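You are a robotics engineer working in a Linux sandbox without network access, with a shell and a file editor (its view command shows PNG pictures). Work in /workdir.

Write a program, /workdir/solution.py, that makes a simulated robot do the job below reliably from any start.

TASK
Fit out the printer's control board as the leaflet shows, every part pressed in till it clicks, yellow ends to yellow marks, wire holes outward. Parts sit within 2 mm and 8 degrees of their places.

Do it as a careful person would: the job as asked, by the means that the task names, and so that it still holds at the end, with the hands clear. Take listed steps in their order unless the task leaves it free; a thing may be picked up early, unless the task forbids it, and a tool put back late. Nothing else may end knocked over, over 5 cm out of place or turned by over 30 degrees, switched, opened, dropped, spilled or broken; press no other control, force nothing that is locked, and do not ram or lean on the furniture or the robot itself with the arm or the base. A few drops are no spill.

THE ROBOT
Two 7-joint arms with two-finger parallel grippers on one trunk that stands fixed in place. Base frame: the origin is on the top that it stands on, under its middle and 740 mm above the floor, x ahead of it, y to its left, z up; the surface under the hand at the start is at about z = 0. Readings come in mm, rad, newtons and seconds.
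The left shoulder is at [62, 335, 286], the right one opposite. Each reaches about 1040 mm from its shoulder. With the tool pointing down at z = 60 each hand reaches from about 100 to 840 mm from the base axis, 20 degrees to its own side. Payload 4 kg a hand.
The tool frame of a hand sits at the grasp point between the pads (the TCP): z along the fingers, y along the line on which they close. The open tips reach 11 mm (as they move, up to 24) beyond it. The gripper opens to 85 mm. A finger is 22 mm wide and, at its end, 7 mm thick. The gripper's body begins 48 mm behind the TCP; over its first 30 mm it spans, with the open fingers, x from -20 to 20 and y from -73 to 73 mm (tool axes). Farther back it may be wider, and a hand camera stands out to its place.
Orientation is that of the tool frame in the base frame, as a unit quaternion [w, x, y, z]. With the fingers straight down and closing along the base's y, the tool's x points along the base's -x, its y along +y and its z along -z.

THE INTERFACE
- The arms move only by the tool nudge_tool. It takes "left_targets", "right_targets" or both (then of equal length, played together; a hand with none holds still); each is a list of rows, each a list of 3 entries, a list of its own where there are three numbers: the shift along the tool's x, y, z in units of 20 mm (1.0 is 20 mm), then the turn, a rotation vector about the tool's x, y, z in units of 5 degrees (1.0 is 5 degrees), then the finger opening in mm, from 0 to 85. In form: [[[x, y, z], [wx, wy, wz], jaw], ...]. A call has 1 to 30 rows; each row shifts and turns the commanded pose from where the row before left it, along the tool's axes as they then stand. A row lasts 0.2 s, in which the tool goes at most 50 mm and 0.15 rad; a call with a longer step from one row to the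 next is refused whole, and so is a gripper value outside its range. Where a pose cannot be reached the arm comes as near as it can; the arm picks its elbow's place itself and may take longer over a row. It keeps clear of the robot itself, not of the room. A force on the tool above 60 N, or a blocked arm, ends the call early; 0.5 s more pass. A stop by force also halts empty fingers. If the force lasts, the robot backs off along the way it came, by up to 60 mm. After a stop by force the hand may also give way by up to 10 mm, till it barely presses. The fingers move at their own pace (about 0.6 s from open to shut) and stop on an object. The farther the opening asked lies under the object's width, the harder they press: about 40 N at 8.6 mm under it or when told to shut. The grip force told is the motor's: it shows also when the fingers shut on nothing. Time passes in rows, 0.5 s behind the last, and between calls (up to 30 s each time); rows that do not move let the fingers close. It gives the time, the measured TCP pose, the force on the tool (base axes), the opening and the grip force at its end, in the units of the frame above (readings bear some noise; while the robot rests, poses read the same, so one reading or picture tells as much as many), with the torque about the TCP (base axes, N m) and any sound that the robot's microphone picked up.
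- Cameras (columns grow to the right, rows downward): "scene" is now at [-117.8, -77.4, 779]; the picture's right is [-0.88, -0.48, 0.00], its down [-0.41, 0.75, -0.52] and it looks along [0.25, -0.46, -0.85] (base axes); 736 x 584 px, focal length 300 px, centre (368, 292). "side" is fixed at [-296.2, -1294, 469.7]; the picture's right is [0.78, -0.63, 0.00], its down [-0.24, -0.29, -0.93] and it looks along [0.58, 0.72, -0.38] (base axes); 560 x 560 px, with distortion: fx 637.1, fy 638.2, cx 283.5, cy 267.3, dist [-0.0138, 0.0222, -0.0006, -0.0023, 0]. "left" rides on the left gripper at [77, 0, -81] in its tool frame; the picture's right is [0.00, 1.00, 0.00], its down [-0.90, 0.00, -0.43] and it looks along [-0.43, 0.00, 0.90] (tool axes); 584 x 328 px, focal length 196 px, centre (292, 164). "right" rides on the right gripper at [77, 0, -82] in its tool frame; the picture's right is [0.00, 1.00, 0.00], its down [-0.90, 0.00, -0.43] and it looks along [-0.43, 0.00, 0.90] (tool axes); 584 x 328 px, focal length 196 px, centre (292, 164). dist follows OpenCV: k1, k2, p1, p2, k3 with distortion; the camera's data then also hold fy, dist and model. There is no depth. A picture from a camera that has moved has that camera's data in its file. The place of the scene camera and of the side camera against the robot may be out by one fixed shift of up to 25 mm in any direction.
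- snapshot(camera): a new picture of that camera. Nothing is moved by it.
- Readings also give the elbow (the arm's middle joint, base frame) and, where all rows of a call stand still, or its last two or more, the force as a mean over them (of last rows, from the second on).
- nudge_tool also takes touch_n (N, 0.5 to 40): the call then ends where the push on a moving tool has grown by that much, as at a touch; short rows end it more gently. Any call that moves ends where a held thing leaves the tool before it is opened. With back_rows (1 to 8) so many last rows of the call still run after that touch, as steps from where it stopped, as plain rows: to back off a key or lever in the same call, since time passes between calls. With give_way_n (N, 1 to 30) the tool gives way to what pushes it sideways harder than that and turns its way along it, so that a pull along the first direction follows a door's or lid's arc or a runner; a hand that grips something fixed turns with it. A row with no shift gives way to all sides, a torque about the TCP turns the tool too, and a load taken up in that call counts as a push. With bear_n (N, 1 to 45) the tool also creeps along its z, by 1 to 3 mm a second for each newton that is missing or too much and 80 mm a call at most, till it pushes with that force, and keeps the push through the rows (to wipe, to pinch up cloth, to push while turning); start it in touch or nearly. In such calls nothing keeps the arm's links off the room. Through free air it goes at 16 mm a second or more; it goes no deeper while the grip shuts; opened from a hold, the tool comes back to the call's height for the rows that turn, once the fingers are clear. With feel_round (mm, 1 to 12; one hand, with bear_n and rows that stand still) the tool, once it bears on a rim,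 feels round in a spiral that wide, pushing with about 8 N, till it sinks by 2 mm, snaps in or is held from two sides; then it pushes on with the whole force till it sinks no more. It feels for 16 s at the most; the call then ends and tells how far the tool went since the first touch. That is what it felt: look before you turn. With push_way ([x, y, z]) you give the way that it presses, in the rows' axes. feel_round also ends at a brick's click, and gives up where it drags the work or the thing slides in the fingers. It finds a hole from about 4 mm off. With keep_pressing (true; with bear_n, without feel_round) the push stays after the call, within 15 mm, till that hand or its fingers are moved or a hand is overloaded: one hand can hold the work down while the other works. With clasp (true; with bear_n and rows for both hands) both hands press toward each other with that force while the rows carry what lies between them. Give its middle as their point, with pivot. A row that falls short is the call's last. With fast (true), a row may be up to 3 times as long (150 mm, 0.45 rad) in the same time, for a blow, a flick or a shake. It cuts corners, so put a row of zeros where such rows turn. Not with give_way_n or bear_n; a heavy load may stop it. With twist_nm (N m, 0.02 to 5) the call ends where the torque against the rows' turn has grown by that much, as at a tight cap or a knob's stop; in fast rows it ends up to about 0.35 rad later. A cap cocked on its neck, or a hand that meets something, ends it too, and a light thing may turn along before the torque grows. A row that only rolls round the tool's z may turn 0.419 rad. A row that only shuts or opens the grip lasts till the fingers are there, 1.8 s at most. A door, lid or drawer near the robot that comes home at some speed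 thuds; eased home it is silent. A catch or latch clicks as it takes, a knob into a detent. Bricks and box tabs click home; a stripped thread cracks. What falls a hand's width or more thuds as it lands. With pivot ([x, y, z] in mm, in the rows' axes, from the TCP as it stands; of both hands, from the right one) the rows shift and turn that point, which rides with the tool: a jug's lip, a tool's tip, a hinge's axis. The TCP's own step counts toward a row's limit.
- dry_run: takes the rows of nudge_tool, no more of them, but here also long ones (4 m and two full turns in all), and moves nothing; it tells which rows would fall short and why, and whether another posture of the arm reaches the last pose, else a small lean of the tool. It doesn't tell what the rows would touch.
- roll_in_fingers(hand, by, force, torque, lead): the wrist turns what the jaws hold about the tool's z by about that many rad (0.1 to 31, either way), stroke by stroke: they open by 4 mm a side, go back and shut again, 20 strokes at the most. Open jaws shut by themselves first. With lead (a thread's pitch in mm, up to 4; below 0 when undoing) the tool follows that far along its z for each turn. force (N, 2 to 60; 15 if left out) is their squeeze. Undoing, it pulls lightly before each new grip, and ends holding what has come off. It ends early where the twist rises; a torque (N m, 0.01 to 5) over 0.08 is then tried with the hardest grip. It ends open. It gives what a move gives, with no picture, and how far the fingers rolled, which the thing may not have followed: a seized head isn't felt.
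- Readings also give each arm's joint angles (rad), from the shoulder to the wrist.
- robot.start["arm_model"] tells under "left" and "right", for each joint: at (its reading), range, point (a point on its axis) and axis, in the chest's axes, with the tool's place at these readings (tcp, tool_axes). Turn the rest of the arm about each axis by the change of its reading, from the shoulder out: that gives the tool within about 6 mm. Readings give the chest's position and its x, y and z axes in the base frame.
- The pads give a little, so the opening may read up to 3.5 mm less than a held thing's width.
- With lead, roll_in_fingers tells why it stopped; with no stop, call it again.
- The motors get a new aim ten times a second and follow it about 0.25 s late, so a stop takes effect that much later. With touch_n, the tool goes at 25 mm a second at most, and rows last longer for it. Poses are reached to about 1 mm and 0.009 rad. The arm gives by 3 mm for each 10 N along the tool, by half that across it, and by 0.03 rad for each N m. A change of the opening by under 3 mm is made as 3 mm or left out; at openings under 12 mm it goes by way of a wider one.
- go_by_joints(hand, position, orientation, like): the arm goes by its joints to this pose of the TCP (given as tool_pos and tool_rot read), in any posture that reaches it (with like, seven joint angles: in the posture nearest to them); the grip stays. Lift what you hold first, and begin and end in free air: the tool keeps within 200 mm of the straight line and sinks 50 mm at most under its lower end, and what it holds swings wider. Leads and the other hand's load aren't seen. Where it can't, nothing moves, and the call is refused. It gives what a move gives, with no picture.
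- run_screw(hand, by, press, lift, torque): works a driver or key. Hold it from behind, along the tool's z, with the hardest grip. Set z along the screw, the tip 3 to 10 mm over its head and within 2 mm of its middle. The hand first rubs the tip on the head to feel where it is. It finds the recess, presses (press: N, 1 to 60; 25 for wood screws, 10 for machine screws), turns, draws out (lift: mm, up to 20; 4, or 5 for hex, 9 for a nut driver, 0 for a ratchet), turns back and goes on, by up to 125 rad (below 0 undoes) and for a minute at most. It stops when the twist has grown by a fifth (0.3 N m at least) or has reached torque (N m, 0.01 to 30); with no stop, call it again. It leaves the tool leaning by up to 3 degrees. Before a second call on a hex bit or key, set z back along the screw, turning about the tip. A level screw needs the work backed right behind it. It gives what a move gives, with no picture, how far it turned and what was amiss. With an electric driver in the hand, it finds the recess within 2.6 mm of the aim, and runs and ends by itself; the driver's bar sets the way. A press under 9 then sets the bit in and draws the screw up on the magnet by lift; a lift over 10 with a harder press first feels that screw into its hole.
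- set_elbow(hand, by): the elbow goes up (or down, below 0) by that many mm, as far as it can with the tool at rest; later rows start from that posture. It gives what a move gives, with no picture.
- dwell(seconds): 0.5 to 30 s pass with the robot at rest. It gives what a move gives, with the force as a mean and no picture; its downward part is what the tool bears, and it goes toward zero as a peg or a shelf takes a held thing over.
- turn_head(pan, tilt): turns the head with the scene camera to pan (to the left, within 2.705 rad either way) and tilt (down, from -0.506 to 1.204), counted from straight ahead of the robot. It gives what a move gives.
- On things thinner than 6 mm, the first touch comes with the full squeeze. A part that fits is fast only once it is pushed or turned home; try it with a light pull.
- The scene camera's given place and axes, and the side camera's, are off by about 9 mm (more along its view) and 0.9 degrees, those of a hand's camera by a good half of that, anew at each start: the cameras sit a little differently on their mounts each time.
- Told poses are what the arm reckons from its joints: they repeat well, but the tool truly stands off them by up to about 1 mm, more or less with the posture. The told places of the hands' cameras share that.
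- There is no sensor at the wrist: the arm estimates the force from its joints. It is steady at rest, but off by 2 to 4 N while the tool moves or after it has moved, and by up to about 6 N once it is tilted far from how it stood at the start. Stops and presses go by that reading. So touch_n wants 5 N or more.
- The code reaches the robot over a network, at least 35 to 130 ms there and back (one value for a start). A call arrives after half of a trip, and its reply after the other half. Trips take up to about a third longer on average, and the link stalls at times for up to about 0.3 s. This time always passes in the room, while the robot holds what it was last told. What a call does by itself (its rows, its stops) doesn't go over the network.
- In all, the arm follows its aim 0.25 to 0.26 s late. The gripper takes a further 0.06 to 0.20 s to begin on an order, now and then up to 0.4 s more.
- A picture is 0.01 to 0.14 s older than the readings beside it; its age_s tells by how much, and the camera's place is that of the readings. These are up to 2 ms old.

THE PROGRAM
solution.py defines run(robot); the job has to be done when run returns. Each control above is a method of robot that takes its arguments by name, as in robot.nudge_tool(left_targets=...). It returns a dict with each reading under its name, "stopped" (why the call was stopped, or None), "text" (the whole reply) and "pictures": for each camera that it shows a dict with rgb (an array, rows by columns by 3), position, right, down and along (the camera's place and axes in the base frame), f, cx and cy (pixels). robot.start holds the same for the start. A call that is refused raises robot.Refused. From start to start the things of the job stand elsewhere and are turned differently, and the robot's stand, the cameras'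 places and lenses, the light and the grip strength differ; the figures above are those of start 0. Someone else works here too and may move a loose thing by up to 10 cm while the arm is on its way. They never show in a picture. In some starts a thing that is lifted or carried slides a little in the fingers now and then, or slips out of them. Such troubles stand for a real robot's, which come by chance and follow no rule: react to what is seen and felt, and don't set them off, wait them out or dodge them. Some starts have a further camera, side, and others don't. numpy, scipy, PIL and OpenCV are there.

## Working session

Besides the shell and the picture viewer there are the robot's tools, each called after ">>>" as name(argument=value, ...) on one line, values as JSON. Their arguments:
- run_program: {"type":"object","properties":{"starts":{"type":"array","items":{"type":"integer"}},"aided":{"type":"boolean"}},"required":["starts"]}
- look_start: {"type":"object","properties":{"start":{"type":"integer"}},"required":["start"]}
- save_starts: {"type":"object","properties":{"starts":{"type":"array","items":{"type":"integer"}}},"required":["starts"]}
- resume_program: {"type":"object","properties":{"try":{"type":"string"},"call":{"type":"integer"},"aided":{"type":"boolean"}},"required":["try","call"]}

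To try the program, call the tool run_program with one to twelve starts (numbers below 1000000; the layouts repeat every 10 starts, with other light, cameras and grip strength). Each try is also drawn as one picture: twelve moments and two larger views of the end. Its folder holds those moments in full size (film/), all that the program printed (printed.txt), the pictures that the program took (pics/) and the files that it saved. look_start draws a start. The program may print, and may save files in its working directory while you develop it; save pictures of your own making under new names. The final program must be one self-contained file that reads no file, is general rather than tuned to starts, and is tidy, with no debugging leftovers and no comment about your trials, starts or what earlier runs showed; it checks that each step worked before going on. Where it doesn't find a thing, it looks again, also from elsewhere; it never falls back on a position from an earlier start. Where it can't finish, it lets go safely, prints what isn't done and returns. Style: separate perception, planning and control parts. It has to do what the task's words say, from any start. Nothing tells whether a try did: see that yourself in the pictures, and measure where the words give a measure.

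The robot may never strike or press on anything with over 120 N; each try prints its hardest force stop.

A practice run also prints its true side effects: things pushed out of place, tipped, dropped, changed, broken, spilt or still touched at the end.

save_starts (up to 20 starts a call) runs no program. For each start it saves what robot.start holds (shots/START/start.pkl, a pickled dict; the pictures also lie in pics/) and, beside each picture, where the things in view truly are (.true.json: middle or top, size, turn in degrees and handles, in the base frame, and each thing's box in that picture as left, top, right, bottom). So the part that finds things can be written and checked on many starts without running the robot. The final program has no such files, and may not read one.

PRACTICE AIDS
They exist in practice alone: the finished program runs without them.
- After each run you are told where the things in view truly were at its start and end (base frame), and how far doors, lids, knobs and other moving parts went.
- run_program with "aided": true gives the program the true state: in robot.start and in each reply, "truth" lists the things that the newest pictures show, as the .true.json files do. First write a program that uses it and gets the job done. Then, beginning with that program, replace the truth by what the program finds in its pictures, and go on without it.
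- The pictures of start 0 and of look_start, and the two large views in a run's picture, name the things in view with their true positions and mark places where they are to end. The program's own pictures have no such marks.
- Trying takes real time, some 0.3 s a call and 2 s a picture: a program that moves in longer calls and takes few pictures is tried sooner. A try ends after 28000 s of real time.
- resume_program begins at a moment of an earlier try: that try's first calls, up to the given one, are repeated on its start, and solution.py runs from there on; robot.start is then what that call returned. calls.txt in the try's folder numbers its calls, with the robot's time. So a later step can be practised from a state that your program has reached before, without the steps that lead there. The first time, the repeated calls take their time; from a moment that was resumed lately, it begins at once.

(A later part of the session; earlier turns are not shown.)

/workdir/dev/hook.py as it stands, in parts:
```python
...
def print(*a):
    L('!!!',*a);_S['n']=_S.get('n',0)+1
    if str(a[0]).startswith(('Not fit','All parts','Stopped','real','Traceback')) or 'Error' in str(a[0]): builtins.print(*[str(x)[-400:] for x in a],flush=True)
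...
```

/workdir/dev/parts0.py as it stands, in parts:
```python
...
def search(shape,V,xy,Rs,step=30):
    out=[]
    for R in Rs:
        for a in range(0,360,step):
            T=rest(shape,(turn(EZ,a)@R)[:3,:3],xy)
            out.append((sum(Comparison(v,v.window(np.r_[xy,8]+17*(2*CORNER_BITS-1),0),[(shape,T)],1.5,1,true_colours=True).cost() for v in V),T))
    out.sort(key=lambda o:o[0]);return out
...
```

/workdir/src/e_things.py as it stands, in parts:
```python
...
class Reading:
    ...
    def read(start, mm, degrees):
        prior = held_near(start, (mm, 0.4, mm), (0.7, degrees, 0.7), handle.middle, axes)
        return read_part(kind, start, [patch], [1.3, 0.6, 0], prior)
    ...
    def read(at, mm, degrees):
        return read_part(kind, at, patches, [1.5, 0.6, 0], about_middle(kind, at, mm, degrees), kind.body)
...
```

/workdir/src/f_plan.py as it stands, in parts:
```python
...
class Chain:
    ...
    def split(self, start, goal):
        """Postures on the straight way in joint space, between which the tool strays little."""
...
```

View /workdir/runs/018_start15/film.png

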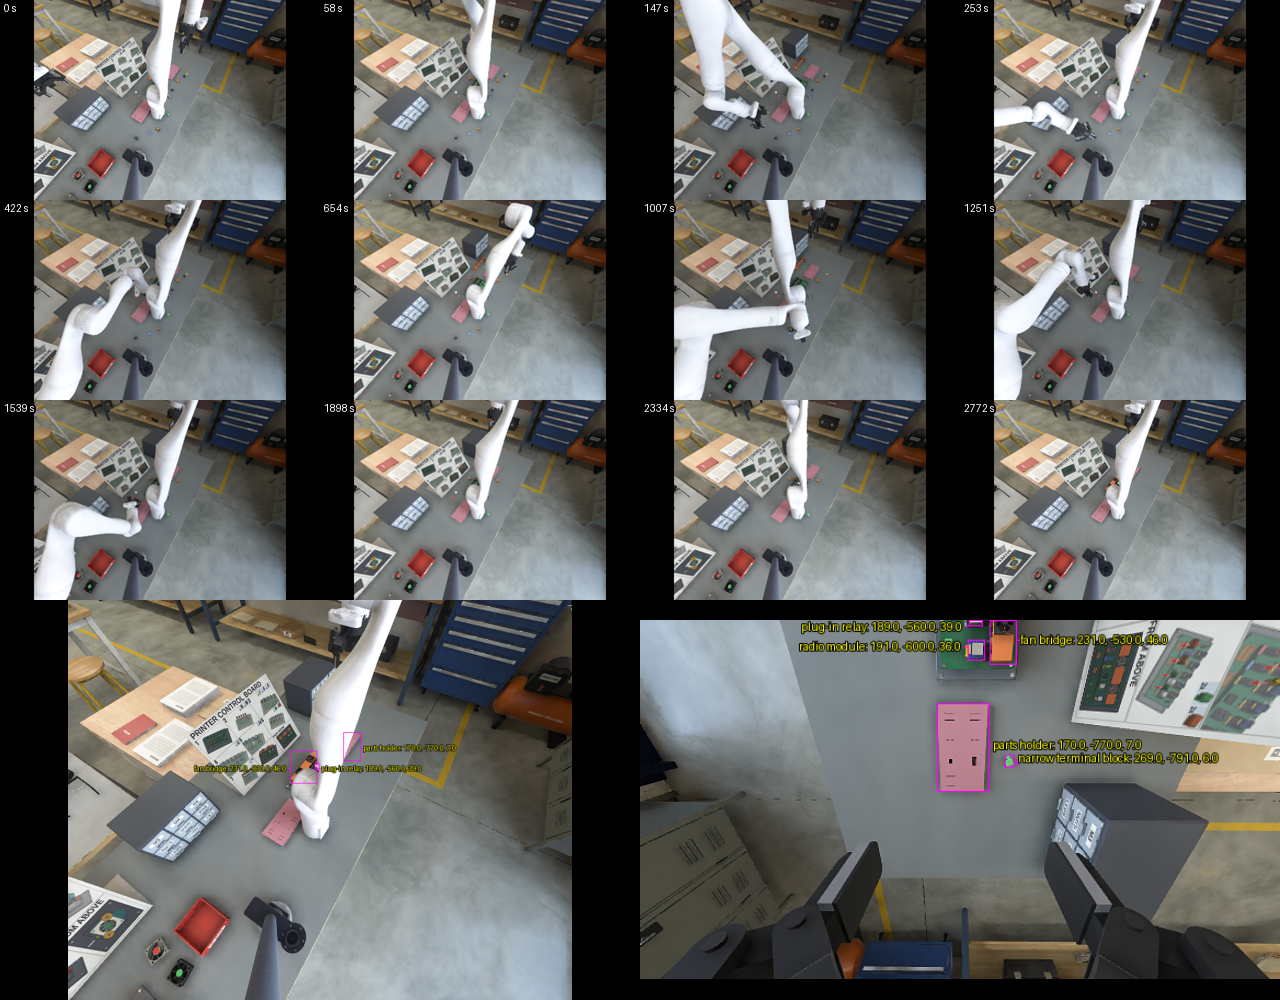

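```bash
cd /workdir; W=170 dev/lg 18.15 1 5000 | grep -n "MOVE\|!!!" | cut -c1-170 | head -60; cat src/e_scene.py | sed -n 100,213p
```

```text
41: MOVE d006_plan X stepper driver [88.5 -97.4 7.] left h0 tilt 48>52 cost 7.4 [2.6 3.7] SEAT 2.2s pad [-1. 0. 28.5]
100:!!! X: the stepper driver has slid too far in the fingers
102: MOVE d016_plan X stepper driver [140.4 -420.8 15.3] left h0 tilt 16>16 cost 10.9 [1.9 3.2] [284. -312.9] 1.2s pad [-10.2 0. 26.1]
122: MOVE d021_plan X stepper driver [284.5 -308.4 7.3] right h0 tilt 68>32 cost 3.2 [2.3 4.] SEAT 0.1s pad [-4.6 -0. 26.1]
154: MOVE d027_plan Y stepper driver [61.8 -581.6 10.8] right h2 tilt 32>48 cost 10.0 [3.8 2.2] [284. -312.9] 1.2s pad [-4.6 -0. 21.1]
171: MOVE d032_plan Y stepper driver [284.6 -308.4 7.3] left h0 tilt 68>32 cost 4.4 [2.3 2.3] SEAT 0.6s pad [-4.6 0. 26.1]
202: MOVE d038_plan Z1 stepper driver [38.8 -776.6 10.7] right h2 tilt 28>52 cost 8.5 [4. 2.2] [72.8 -618.7] 1.5s pad [-5. 0. 20.7]
221: MOVE d043_plan Z1 stepper driver [69.3 -621.1 7.3] right h0 tilt 68>32 cost 3.1 [2.3 4.] SEAT 0.1s pad [-4.6 -0. 26.1]
252: MOVE d050_plan Z2 stepper driver [91.3 -96.6 7.1] right h2 tilt 32>68 cost 8.0 [2. 2.2] [332. -284.] 1.3s pad [-3. -0. 25.1]
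270: MOVE d055_plan Z2 stepper driver [331.7 -283.6 11.] right h1 tilt 8>8 cost 0.7 [4. 4.] SEAT 0.4s pad [0.2 0. 21.7]
303: MOVE d060_plan E extruder driver [-12.8 -227.4 7.2] left h2 tilt 4>4 cost 12.4 [3.8 4.] [284. -288.9] 3.4s pad [0.2 0. 20.3]
321: MOVE d065_plan E extruder driver [283.3 -284.8 7.3] right h0 tilt 68>32 cost 7.0 [2.3 4.] [332. -524.] 0.7s pad [-4.6 0. 26.1]
339: MOVE d070_plan E extruder driver [333.6 -525. 11.] right h1 tilt 0>0 cost 0.6 [4. 4.] SEAT 0.3s pad [-0.2 -0. 21.3]
387: MOVE d080_plan 20A 20 A fuse [28.3 -821.6 1.9] right h0 tilt 47>40 cost 4.8 [1.6 2.3] SEAT 0.6s pad [-8.2 0. 24.8]
418: MOVE d084_plan 15A 15 A fuse [27.1 -168.8 2.4] left h0 tilt 1>1 cost 12.1 [2.3 2.2] [284. -311.2] 0.7s pad [2.6 0. 23.2]
435: MOVE d089_plan 15A 15 A fuse [284. -308.6 2.1] left h0 tilt 55>32 cost 6.7 [1.5 1.9] SEAT 0.3s pad [-7.4 0. 26.]
468: MOVE d095_plan 10A 10 A fuse [276.5 -384.3 2.3] right h0 tilt 17>17 cost 12.0 [2.1 2.2] [310.3 -334.3] 1.0s pad [-5. -0. 24.8]
486: MOVE d100_plan 10A 10 A fuse [308.2 -332.4 2.3] left h0 tilt 63>24 cost 5.8 [1.9 3.4] SEAT 0.3s pad [-9. 0. 24.]
562:!!! 10A: the 10 A fuse did not click in
564: MOVE d108_plan 10A 10 A fuse [313.4 -337.5 2.3] left h0 tilt 47>40 cost 5.9 [2. 2.7] SEAT 0.2s pad [-7.8 0. 25.2]
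646:!!! 10A: the 10 A fuse did not click in
648: MOVE d116_plan 10A 10 A fuse [315.7 -339.9 2.3] left h0 tilt 39>48 cost 5.9 [2. 2.3] SEAT 0.2s pad [6.6 0. 25.6]
726:!!! 10A: the 10 A fuse did not click in
728: MOVE d124_plan 10A 10 A fuse [316.1 -341.9 2.3] left h0 tilt 67>20 cost 7.4 [1.9 2.3] SEAT 0.2s pad [-9.8 0. 22.4]
738:!!! 10A: the fingers did not get round the 10 A fuse
740: MOVE d128_plan 10A 10 A fuse [316.2 -341.8 2.2] left h0 tilt 39>48 cost 7.7 [2. 2.3] SEAT 0.3s pad [-7. 0. 25.6]
772:!!! 10A: the left hand lost its part
781: MOVE d136_plan RELAY relay [320.1 -397.7 7.7] right h0 tilt 10>10 cost 5.5 [4. 4.] [70.5 -591.7] 1.8s pad [-0.2 0. 21.6]
798: MOVE d141_plan RELAY relay [68.2 -596. 7.7] right h0 tilt 54>36 cost 1.9 [3.8 2.3] SEAT 0.1s pad [-3.8 0. 25.6]
834: MOVE d147_plan RADIO radio module [57.4 -513.2 7.9] right h2 tilt 24>24 cost 1.3 [2.5 4.] SEAT 0.4s pad [-0.2 0. 21.7]
890: MOVE none d157_plan narrow terminal block [268.9 -790.3 5.6] 0.9s
891: MOVE none d158_plan narrow terminal block [268.9 -790.3 5.6] 0.4s
892: MOVE none d159_plan narrow terminal block [268.9 -790.3 5.6] 0.4s
893:!!! FAN: no grasp was found for the narrow terminal block
894: MOVE none d160_plan narrow terminal block [268.9 -790.3 5.6] 0.5s
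900: MOVE none d163_plan narrow terminal block [268.9 -790.3 5.6] 0.5s
901: MOVE none d164_plan narrow terminal block [268.8 -790.7 5.9] 0.4s
902:!!! FAN: no grasp was found for the narrow terminal block
903: MOVE none d165_plan narrow terminal block [268.8 -790.7 5.9] 0.5s
908: MOVE none d167_plan narrow terminal block [268.8 -790.7 5.9] 0.5s
909: MOVE none d168_plan narrow terminal block [268.3 -790.5 5.7] 0.4s
910: MOVE d169_plan FANS fan bridge [308.4 -785.5 22.8] right h2 tilt 14>64 cost 7.0 [4. 2.2] [44. -596.] 1.1s pad [7. 0. 31.7]
914:!!! FAN: the fan bridge no longer lies as it was seen
915: MOVE none d171_plan narrow terminal block [268.8 -790.7 5.9] 0.5s
917: MOVE none d173_plan narrow terminal block [268.8 -790.7 5.9] 0.5s
918: MOVE none d174_plan narrow terminal block [268.3 -790.5 5.7] 0.4s
919: MOVE d175_plan FANS fan bridge [320.1 -796.6 15.5] right h2 tilt 1>2 cost 11.2 [4. 4.] [62.8 -601.] 0.6s pad [-1.4 0. 12.9]
938: MOVE none d180_plan narrow terminal block [268.8 -790.7 5.9] 0.5s
939: MOVE none d181_plan narrow terminal block [268.8 -790.7 5.9] 0.5s
940: MOVE none d182_plan narrow terminal block [268.3 -790.5 5.7] 0.4s
941:!!! FAN: no grasp was found for the narrow terminal block
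942: MOVE none d183_plan narrow terminal block [268.3 -790.5 5.7] 0.5s
947: MOVE none d185_plan narrow terminal block [268.3 -790.5 5.7] 0.5s
948: MOVE none d186_plan narrow terminal block [269.4 -790.4 5.8] 0.4s
949:!!! FAN: no grasp was found for the narrow terminal block
955: MOVE d189_plan HOT END narrow terminal block [-15.9 -364.9 5.9] right h0 tilt 50>40 cost 2.0 [2.2 4.] SEAT 0.0s pad [-6.2 -0. 22.5]
996: MOVE d197_plan BED wide terminal block [74.3 -702.2 6.7] right h1 tilt 54>36 cost 3.3 [2.6 2.3] SEAT 0.2s pad [-4.2 -0. 24.6]
1032: MOVE d202_plan POWER wide terminal block [305.6 -585. 6.7] right h1 tilt 38>52 cost 5.0 [3.8 2.3] SEAT 0.8s pad [-1. -0. 27.]
1080: MOVE d209_plan FANS fan bridge [45.7 -596. 16.1] right h2 tilt 42>48 cost 7.3 [4. 2.2] [44. -620.] 0.7s pad [13. 0. 31.7]
1098: MOVE d214_plan FANS fan bridge [45.6 -620.8 19.5] right h0 tilt 8>8 cost 1.0 [4. 4.] SEAT 0.2s pad [0.2 0. 20.8]
    return min(fits, key=lambda fit: fit[2][0].mean_cost())[0]


def board_in_view(shape, view, board):
    """The best fit of the board to one view whose camera is not well known, and the weight that it deserves."""
    outline = board_outline([view], [np.degrees(untwist(board)[5])])
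    starts = [at for at in (board, outline) if at is not None and apart(at, board)[0] < 45]
    rough = [fit_pose(shape, at, [view], [3, 1.5], held_near(at, 15, (1, 1, 2)), true_colours=True) for at in starts]
    at = min(rough, key=lambda fit: fit[2][0].mean_cost())[0]
    at, info, _ = fit_pose(shape, at, [view], [0.7, 0], held_near(at, 15, (1, 1, 2)))
    return at, np.linalg.cholesky(info / 2 + info.T / 2 + 1e-6 * np.eye(6)).T / 1.5


def calibrate(shape, views, board, board_doubt):
    """From views of the board by one hand: its camera's mount, the board's pose and the camera's blur."""
    seen = [(view, *board_in_view(shape, view, board)) for view in views]
    level = shift(*board[:2, 3], BOARD_HEIGHT) @ turn(EZ, np.degrees(untwist(board)[5]))
    doubts = np.r_[8, 8, 8, 0.01, 0.01, 0.01, board_doubt, board_doubt, 0.15, 0.002, 0.002, board_doubt / 150]

    def misfit(x):
        mount, at = CAMERA_MOUNT @ twist(x[:6]), level @ twist(x[6:])
        return np.concatenate([x / doubts] + [weight @ untwist(inverse(view.tool @ mount @ inverse(view.camera) @ fit) @ at)
                                              for view, fit, weight in seen])
    x = least_squares(misfit, np.zeros(12), x_scale=doubts, loss='cauchy', f_scale=4).x

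    def blur_cost(blur):
        return sum(Comparison(replace(view, blur=blur), view.window(apply(at, shape.outline), 4), [(shape, at)]).cost()
                   for view, at, _ in seen[:2])
    return CAMERA_MOUNT @ twist(x[:6]), level @ twist(x[6:]), min((0.45, 0.6, 0.8, 1.0, 1.25, 1.6), key=blur_cost)


def find_holders(views):
    """Poses of the pink parts holders."""
    pink = opened(votes(views, is_pink, HOLDER.high[0, 2]) > 0.55, 3)
    count, labels, stats, _ = cv2.connectedComponentsWithStats(grown(pink, 1).astype(np.uint8))
    holders = []
    for label in range(1, count):
        if stats[label, cv2.CC_STAT_AREA] * STEP ** 2 > 8000:
            (x, y), (w, h), angle = cv2.minAreaRect(GRID[(labels == label) & pink][:, :2].astype(np.float32))
            at = shift(x, y, 0) @ turn(EZ, angle + 90 * (w > h))
            near = [view for view in views if view.shows(apply(at, HOLDER.outline)).sum() >= 3]
            holders.append(fit_pose(HOLDER, at, near, [3, 1.5, 0.7], held_near(at, (8, 8, 0.3), (0.1, 0.1, 5)))[0])
    return holders


class TopMap:
    """Which cells of the bench top have been seen bare, and where furniture stands on the rest."""

    def __init__(self):
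        self.bare, self.green, self.orange = np.zeros((3, *GRID.shape[:2]), bool)

    def add(self, view, bare):
        self.bare |= from_above(view, bare) > 0.9
        self.green |= from_above(view, is_board_green(view.rgb)) > 0.5
        self.orange |= from_above(view, is_orange(view.rgb)) > 0.5

    def spots(self, middle):
        """Points near the middle with bare top all round them."""
        near = (GRID[..., 0] > 40) & (GRID[..., 0] < 460) & (np.abs(GRID[..., 1] - middle) < 420)
        return GRID[::6, ::6][(~grown(~self.bare, 6) & near)[::6, ::6]][:, :2]

    def unexplained(self, middle, known):
        """Points of the work area that have not been seen bare and where nothing is known to be."""
        cells = ~self.bare & (GRID[..., 0] > OPEN_ZONE[0] - 20) & (GRID[..., 0] < 500) & (np.abs(GRID[..., 1] - middle) < WORK_SPAN)
        cells[cells] = known.clearance(np.c_[GRID[cells], np.zeros(cells.sum())] + (0, 0, 6, 0)) > 5
        return GRID[opened(cells, 3)]

    def furniture(self, low_things):
        """Solids for all that is not bare or known to be low: a slope for the leaflet, upright blocks for the rest."""
        unknown = ~self.bare & (GRID[..., 0] > OPEN_ZONE[1] - 40)
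        unknown[unknown] = low_things.clearance(np.c_[GRID[unknown], np.zeros(unknown.sum())] + (0, 0, 4, 0)) > 6
        upright, solids = np.ones(len(YS), bool), Solids()
        leaflet = self._leaflet(self._front(unknown))
        if leaflet:
            at, half = leaflet
            upright = np.abs(YS - at[1, 3]) > half + 8
            solids += Solids.block((0, -half, 0), (160, half, 320), at @ turn(EY, 30))
            solids += Solids.block((150, -half - 20, 0), (320, half + 20, FURNITURE_TOP), at)
        front, start = ndimage.grey_opening(self._front(unknown & ~grown(opened(self.orange, 2), 3)), 21), 0
        for row in range(1, len(YS) + 1):
            if row == len(YS) or upright[row] != upright[start] or np.ptp(front[start:row + 1]) > 2 * STEP:
                if upright[start]:
                    solids += stepped_block(front[start:row].min() - 6, YS[start] - STEP, YS[row - 1] + STEP)
                start = row
        return solids

    @staticmethod
    def _front(unknown):
        """For each row of cells, how far ahead the first wide thing begins."""
        return XS[opened(unknown | (XS >= XS[-15]), 15).argmax(1)]

    def _leaflet(self, front):
        """The pose and half the length of the straight foot line under the leaflet's green pictures, or None."""
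        behind = GRID[..., 0] - front[:, None]
        pictures = ndimage.uniform_filter1d((self.green & (behind > 0) & (behind < 160)).any(1) * 1.0, 101)
        if pictures.max() < 0.35:
            return None
        middle = np.median(YS[pictures > 0.9 * pictures.max()])
        near, best = np.abs(YS - middle) < 170, (0, None)
        for slope, x in itertools.product(np.arange(-0.3, 0.3, 0.01), np.arange(front[near].min(), front[near].min() + 60, 2)):
            off = front - x - slope * (YS - middle)
            best = max(best, ((np.abs(off[near]) < 4).sum() - (off[near] < -8).sum(), (slope, x, off)), key=lambda b: b[0])
        if best[0] < 0.3 * near.sum():
            return None
        slope, x, off = best[1]
        labels, _ = ndimage.label(ndimage.binary_closing(np.abs(off) < 10, np.ones(9, bool)))
        first, last = YS[(labels == np.bincount(labels[near], labels[near] > 0).argmax()) & (np.abs(YS - middle) < 310)][[0, -1]]
        y = (first + last) / 2
        return shift(x + slope * (y - middle), y, 0) @ turn(EZ, -np.degrees(np.arctan(slope))), (last - first) / 2 + 12


def stepped_block(front, y0, y1):
    """Room for a drawer cabinet from `front` on, and for something taller that leans back."""
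    return Solids.block((front, y0, 0), (900, y1, CABINET_TOP)) + Solids.block((front + 110, y0, 0), (900, y1, FURNITURE_TOP))
```

```bash
cd /workdir; W=190 dev/lg 18.15 1 5000 | sed -n '122,152p;486,535p'
```

```text
 MOVE d021_plan X stepper driver [284.5 -308.4 7.3] right h0 tilt 68>32 cost 3.2 [2.3 4.] SEAT 0.1s pad [-4.6 -0. 26.1]
 #187 472 nu2 r [285.8 -251.6 35.4] F [-1.4 -0.6 4.7] g 25.3 _pick
 view 39 _confirm<_pick
 CONF d022_conf 39 [-0.5 -0.2 -0.] 0.3deg expl 0.78 TRUE stepper driver d[0. 0.6 -0.3] yaw90.0 tilt100
 #189 474 nu7 r [286. -281.1 21.1] F [-1.1 0.4 4.7] g 25.3 t11 feel_along<_pick
 view 40 _confirm<_pick
 CONF d023_conf 40 [0.3 0.2 -0.] 0.4deg expl 0.72 TRUE stepper driver d[-0.3 0.4 -0.3] yaw90.0 tilt100
 #191 476 nu2 r [286.1 -280.7 21.] F [-0.7 0.1 4.2] g 25.3 t10 _pick
 #192 477 nu3 r [286.1 -280.8 21.] F [-1. 0. 4.4] g 13.1 grip<_pick
 #193 479 nu5 r [286.1 -280.7 65.8] F [-0.6 1.3 4.7] g 12.9 _pick
 #194 480 nu2 r [285.3 -281.4 116.] F [0. 1. 5.4] g 12.9 _check_hold<_insert
 view 41 _read_hold<_check_hold
 HAND d024_hand 41 [0.1 -0.1 0.2 -0. 2.1 0.] expl 0.89 0.1s TRUE stepper driver d[0. 0.1 0.7] yaw-90.0 tilt9
 #200 491 nu3 r [233.4 -488.7 93.] F [0.4 0. -3.2] g 12.9 _aim<_insert
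 view 42 _aim<_insert
 BOARD 42 [-0.1 -0.2 -0. -0. 0. 0.] 0.2s
 #202 493 nu4 r [233.3 -489.6 76.1] F [0.1 0.8 -3.5] g 12.9 t11 feel_along<_aim
 view 43 _aim<_insert
 BOARD 43 [-0.1 0.2 -0.1 0. -0. -0.] 0.2s
 #204 494 nu1 r [233. -488.8 75.] F [0.1 0.4 -3.4] g 12.9 t11 feel_along<_aim
 #205 495 nu1 r [232.9 -489.2 72.8] F [0. 0. -3.] g 12.9 t11 _aim<_insert
 #206 496 nu1 r [234. -488.6 70.2] F [-0.1 0.5 -2.8] g 12.9 t11 _aim<_insert
 depth -0.9 at [0.9 0.6 6.9 0.3 -0.2 -0.]
 #207 497 nu4 r [234.3 -488.2 68.3] F [0.3 1.8 13.5] g 13.1 {'bear_n': 15.0} press<press
 PRESS [0.3 0.4 -1.9] 0.9deg None None
 depth 0.7 at [1.3 1.4 5.3 1.2 -0.3 -0.]
 #208 503 nu4 r [233.4 -488.8 62.7] F [-0.5 -0.1 -2.2] g 13.1 {'bear_n': 18.0, 'feel_round': 3} STOP: it sank and bears again, or is held from two sides; the commanded pose is now the measur
 PRESS [-0.9 -0.6 -5.6] 3.1deg snap STOP: it sank and bears again, or is held from two sides; the commanded pose is now the measured one
 final [0. -0.7 -1.2 -1.7 -0.3 1.1] open 6.0
 #210 506 nu5 r [233.1 -505.9 94.1] F [0.7 0.6 -3.4] g 24.8 _release<_r
 REC d025_rec [44, 45, 46] [61.8 -581.6 10.8] up [0. -0. -1.] [('stepper ', 0.71, 2037), ('extruder', 0.65, 2341), ('stepper ', 0.57, 2849)] 2.6s TRUE stepper driver d[0.2 0.6 0.2] yaw127.0 
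 MOVE d100_plan 10A 10 A fuse [308.2 -332.4 2.3] left h0 tilt 63>24 cost 5.8 [1.9 3.4] SEAT 0.3s pad [-9. 0. 24.]
 #688 1459 nu2 l [273.4 -298.6 40.2] F [-0.8 3.7 0.7] g 31.3 _pick
 view 129 _confirm<_pick
 CONF d101_conf 129 [-0. 0.3 -0.] 0.0deg expl 0.83 TRUE blade fuse d[-0.2 -0.9 0.7] yaw-45.0 tilt87
 #690 1461 nu7 l [294.3 -318.1 21.3] F [0.6 3.6 -1.3] g 31.3 t11 feel_along<_pick
 view 130 _confirm<_pick
 CONF d102_conf 130 [-0. -0.4 -0.] 0.1deg expl 0.62 TRUE blade fuse d[-0.2 -0.6 0.7] yaw-45.0 tilt87
 #692 1463 nu3 l [294.2 -318.1 21.2] F [0.3 3.4 -1.4] g 19.1 grip<_pick
 #693 1465 nu5 l [293.6 -317.2 67.2] F [1.8 2.1 -2.6] g 19.1 _pick
 #694 1466 nu2 l [294.3 -317.5 116.9] F [0.1 2.2 -1.6] g 19.1 _check_hold<_insert
 REFUSED go_by_joints it found no way there; nothing moved
 REFUSED go_by_joints it found no way there; nothing moved
 #700 1480 nu1 l [308.8 -233.2 126.8] F [-0.9 -0.6 -2.4] g 19.1 _check_hold<_insert
 view 131 _read_hold<_check_hold
 HAND d103_hand 131 [0.3 0.4 0.5 -0.1 0.9 0.] expl 0.74 0.1s TRUE blade fuse d[0.2 0.1 0.2] yaw90.0 tilt31
 #702 1482 nu6 l [190.2 -433.9 89.2] F [-0.6 2.6 -2.5] g 19.1 _aim<_insert
 view 132 _aim<_insert
 BOARD 132 [-0.2 -0.7 -0.5 0.2 0.1 -0.3] 0.3s
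 #704 1484 nu4 l [191. -434.8 71.4] F [-0.3 2.2 -0.7] g 19.1 t11 feel_along<_aim
 view 133 _aim<_insert
 BOARD 133 [-0.1 -0.9 -0. 0.1 -0. -0.2] 0.3s
 #706 1485 nu1 l [191.2 -434.8 71.2] F [-0.7 2.7 -1.7] g 19.1 t11 feel_along<_aim
 #707 1486 nu1 l [190.9 -434.6 69.1] F [0. 0.7 -0.8] g 19.1 t11 _aim<_insert
 #708 1487 nu1 l [190.8 -434.6 67.3] F [0.7 1.9 -0.3] g 19.1 t11 _aim<_insert
 depth -1.7 at [-0.4 0.4 8.2 0.2 0.2 -0.3]
 #709 1488 nu4 l [191.4 -437.3 63.9] F [0.6 6.6 11.1] g 19.1 {'bear_n': 15.0} press<press
 PRESS [0.6 -2.7 -3.4] 0.9deg None None
 depth 1.4 at [0.3 -2.7 5.1 -0.7 -0.1 -0.4]
 depth 1.4 at [0.3 -2.7 5.1 -0.7 -0.1 -0.4]
 #710 1490 nu4 l [191.1 -443.5 59.3] F [0.2 6.4 24.5] g 19.1 {'bear_n': 34.0} press<press
 PRESS [-0.3 -6.2 -4.6] 1.4deg None None
 #711 1491 nu4 l [190.6 -436. 61.7] F [1.1 0.6 -2.2] g 19.1 _insert
 #712 1493 nu6 l [308.2 -233.3 127.2] F [0.3 -0.3 -1.2] g 19.1 _check_hold<_insert
 view 134 _read_hold<_check_hold
 HAND d104_hand 134 [-0.8 -0. -0.4 -0.1 0.3 0.1] expl 0.59 0.1s TRUE blade fuse d[-0.7 2.1 5.4] yaw91.0 tilt65
 #714 1495 nu6 l [190.7 -433.3 88.2] F [-0.4 2. -3.6] g 19.1 _aim<_insert
 view 135 _aim<_insert
 BOARD 135 [-0.1 -0.6 -0.3 0.2 0.1 -0.3] 0.3s
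 #716 1497 nu4 l [191.6 -434.3 71.8] F [0.3 0.5 -1.] g 19.1 t11 feel_along<_aim
 view 136 _aim<_insert
 BOARD 136 [-0.1 -0.7 -0.2 0.1 -0. -0.3] 0.4s
 #718 1498 nu1 l [191.4 -434.1 69.6] F [0.5 2.3 -1.2] g 19.1 t11 feel_along<_aim
 #719 1499 nu1 l [191.6 -434.1 67.3] F [-1. 2.8 -2.2] g 19.1 t11 _aim<_insert
 #720 1500 nu1 l [189.9 -433.9 67.] F [-0.6 3.3 -4.6] g 19.1 t11 _aim<_insert
 depth -2.4 at [-1.1 0.1 8.9 -0.2 -0.4 -0.2]
 #721 1502 nu4 l [190.5 -432.8 54.3] F [-1.1 10.4 11.2] g 19.1 {'bear_n': 15.0} press<press
 PRESS [0.6 1.1 -12.7] 0.4deg None None
 depth 10.1 at [-0.6 1.1 -3.6 -0.6 -0.3 -0.2]
 depth 10.1 at [-0.6 1.1 -3.6 -0.6 -0.3 -0.2]
 #722 1503 nu5 l [190.5 -433.9 77.] F [0.3 1.6 -4.5] g 19.1 _insert
```

```bash
cd /workdir; cat > dev/t_jit.py <<'E'
import glob,re,numpy as np
np.set_printoptions(precision=2,suppress=True)
num=lambda s:np.array([float(x) for x in s.split()])
R=[]
for f in glob.glob('/workdir/runs/01[78]_start*/log.txt'):
    Ls=open(f).read().split('\n');seat=''
    for i,l in enumerate(Ls):
        if l.startswith(' MOVE'): seat=l
        if l.startswith('   depth') and '_aim<' in Ls[i-1] and '_aim<' in Ls[i-2] and 'feel_along<_aim' in Ls[i-3] and 'press' in Ls[i+1] and 'stop' not in ''.join(Ls[i-3:i]):
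            P=[num(re.search(r'\[(.*?)\]',Ls[j]).group(1)) for j in (i-3,i-2,i-1,i+1)]
            o=num(re.search(r'\[(.*?)\]',l).group(1))
            if not any(k in seat for k in('stepper','extruder','radio','terminal')): continue
            g=P[2][:2]-o[:2]
            R.append(np.r_[[p[:2]-g for p in P]].ravel().tolist()+[' l ' in Ls[i-1]])
R=np.array(R);print(len(R))
for h in (0,1):
  for ax in (0,1):
    X=R[R[:,8]==h][:,ax:8:2];print('hand',h,'axis',ax,len(X),'mean',X.mean(0),'sd',X.std(0));print(np.corrcoef(X.T))
E
python3 dev/t_jit.py
```

```text
62
hand 0 axis 0 48 mean [ 0.02  0.05 -0.03  0.04] sd [0.43 0.44 0.41 0.41]
[[ 1.   -0.48  0.09  0.09]
 [-0.48  1.   -0.23 -0.09]
 [ 0.09 -0.23  1.    0.35]
 [ 0.09 -0.09  0.35  1.  ]]
hand 0 axis 1 48 mean [ 0.1  -0.03  0.03  0.05] sd [0.47 0.5  0.42 0.54]
[[ 1.   -0.44  0.15  0.32]
 [-0.44  1.   -0.54 -0.3 ]
 [ 0.15 -0.54  1.    0.52]
 [ 0.32 -0.3   0.52  1.  ]]
hand 1 axis 0 14 mean [ 0.11 -0.03 -0.04 -0.01] sd [0.51 0.5  0.46 0.59]
[[ 1.   -0.47  0.14  0.41]
 [-0.47  1.   -0.31 -0.39]
 [ 0.14 -0.31  1.    0.72]
 [ 0.41 -0.39  0.72  1.  ]]
hand 1 axis 1 14 mean [-0.13  0.14  0.03 -1.03] sd [0.47 0.35 0.37 1.22]
[[ 1.   -0.6   0.3   0.25]
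 [-0.6   1.   -0.13  0.1 ]
 [ 0.3  -0.13  1.    0.01]
 [ 0.25  0.1   0.01  1.  ]]
```

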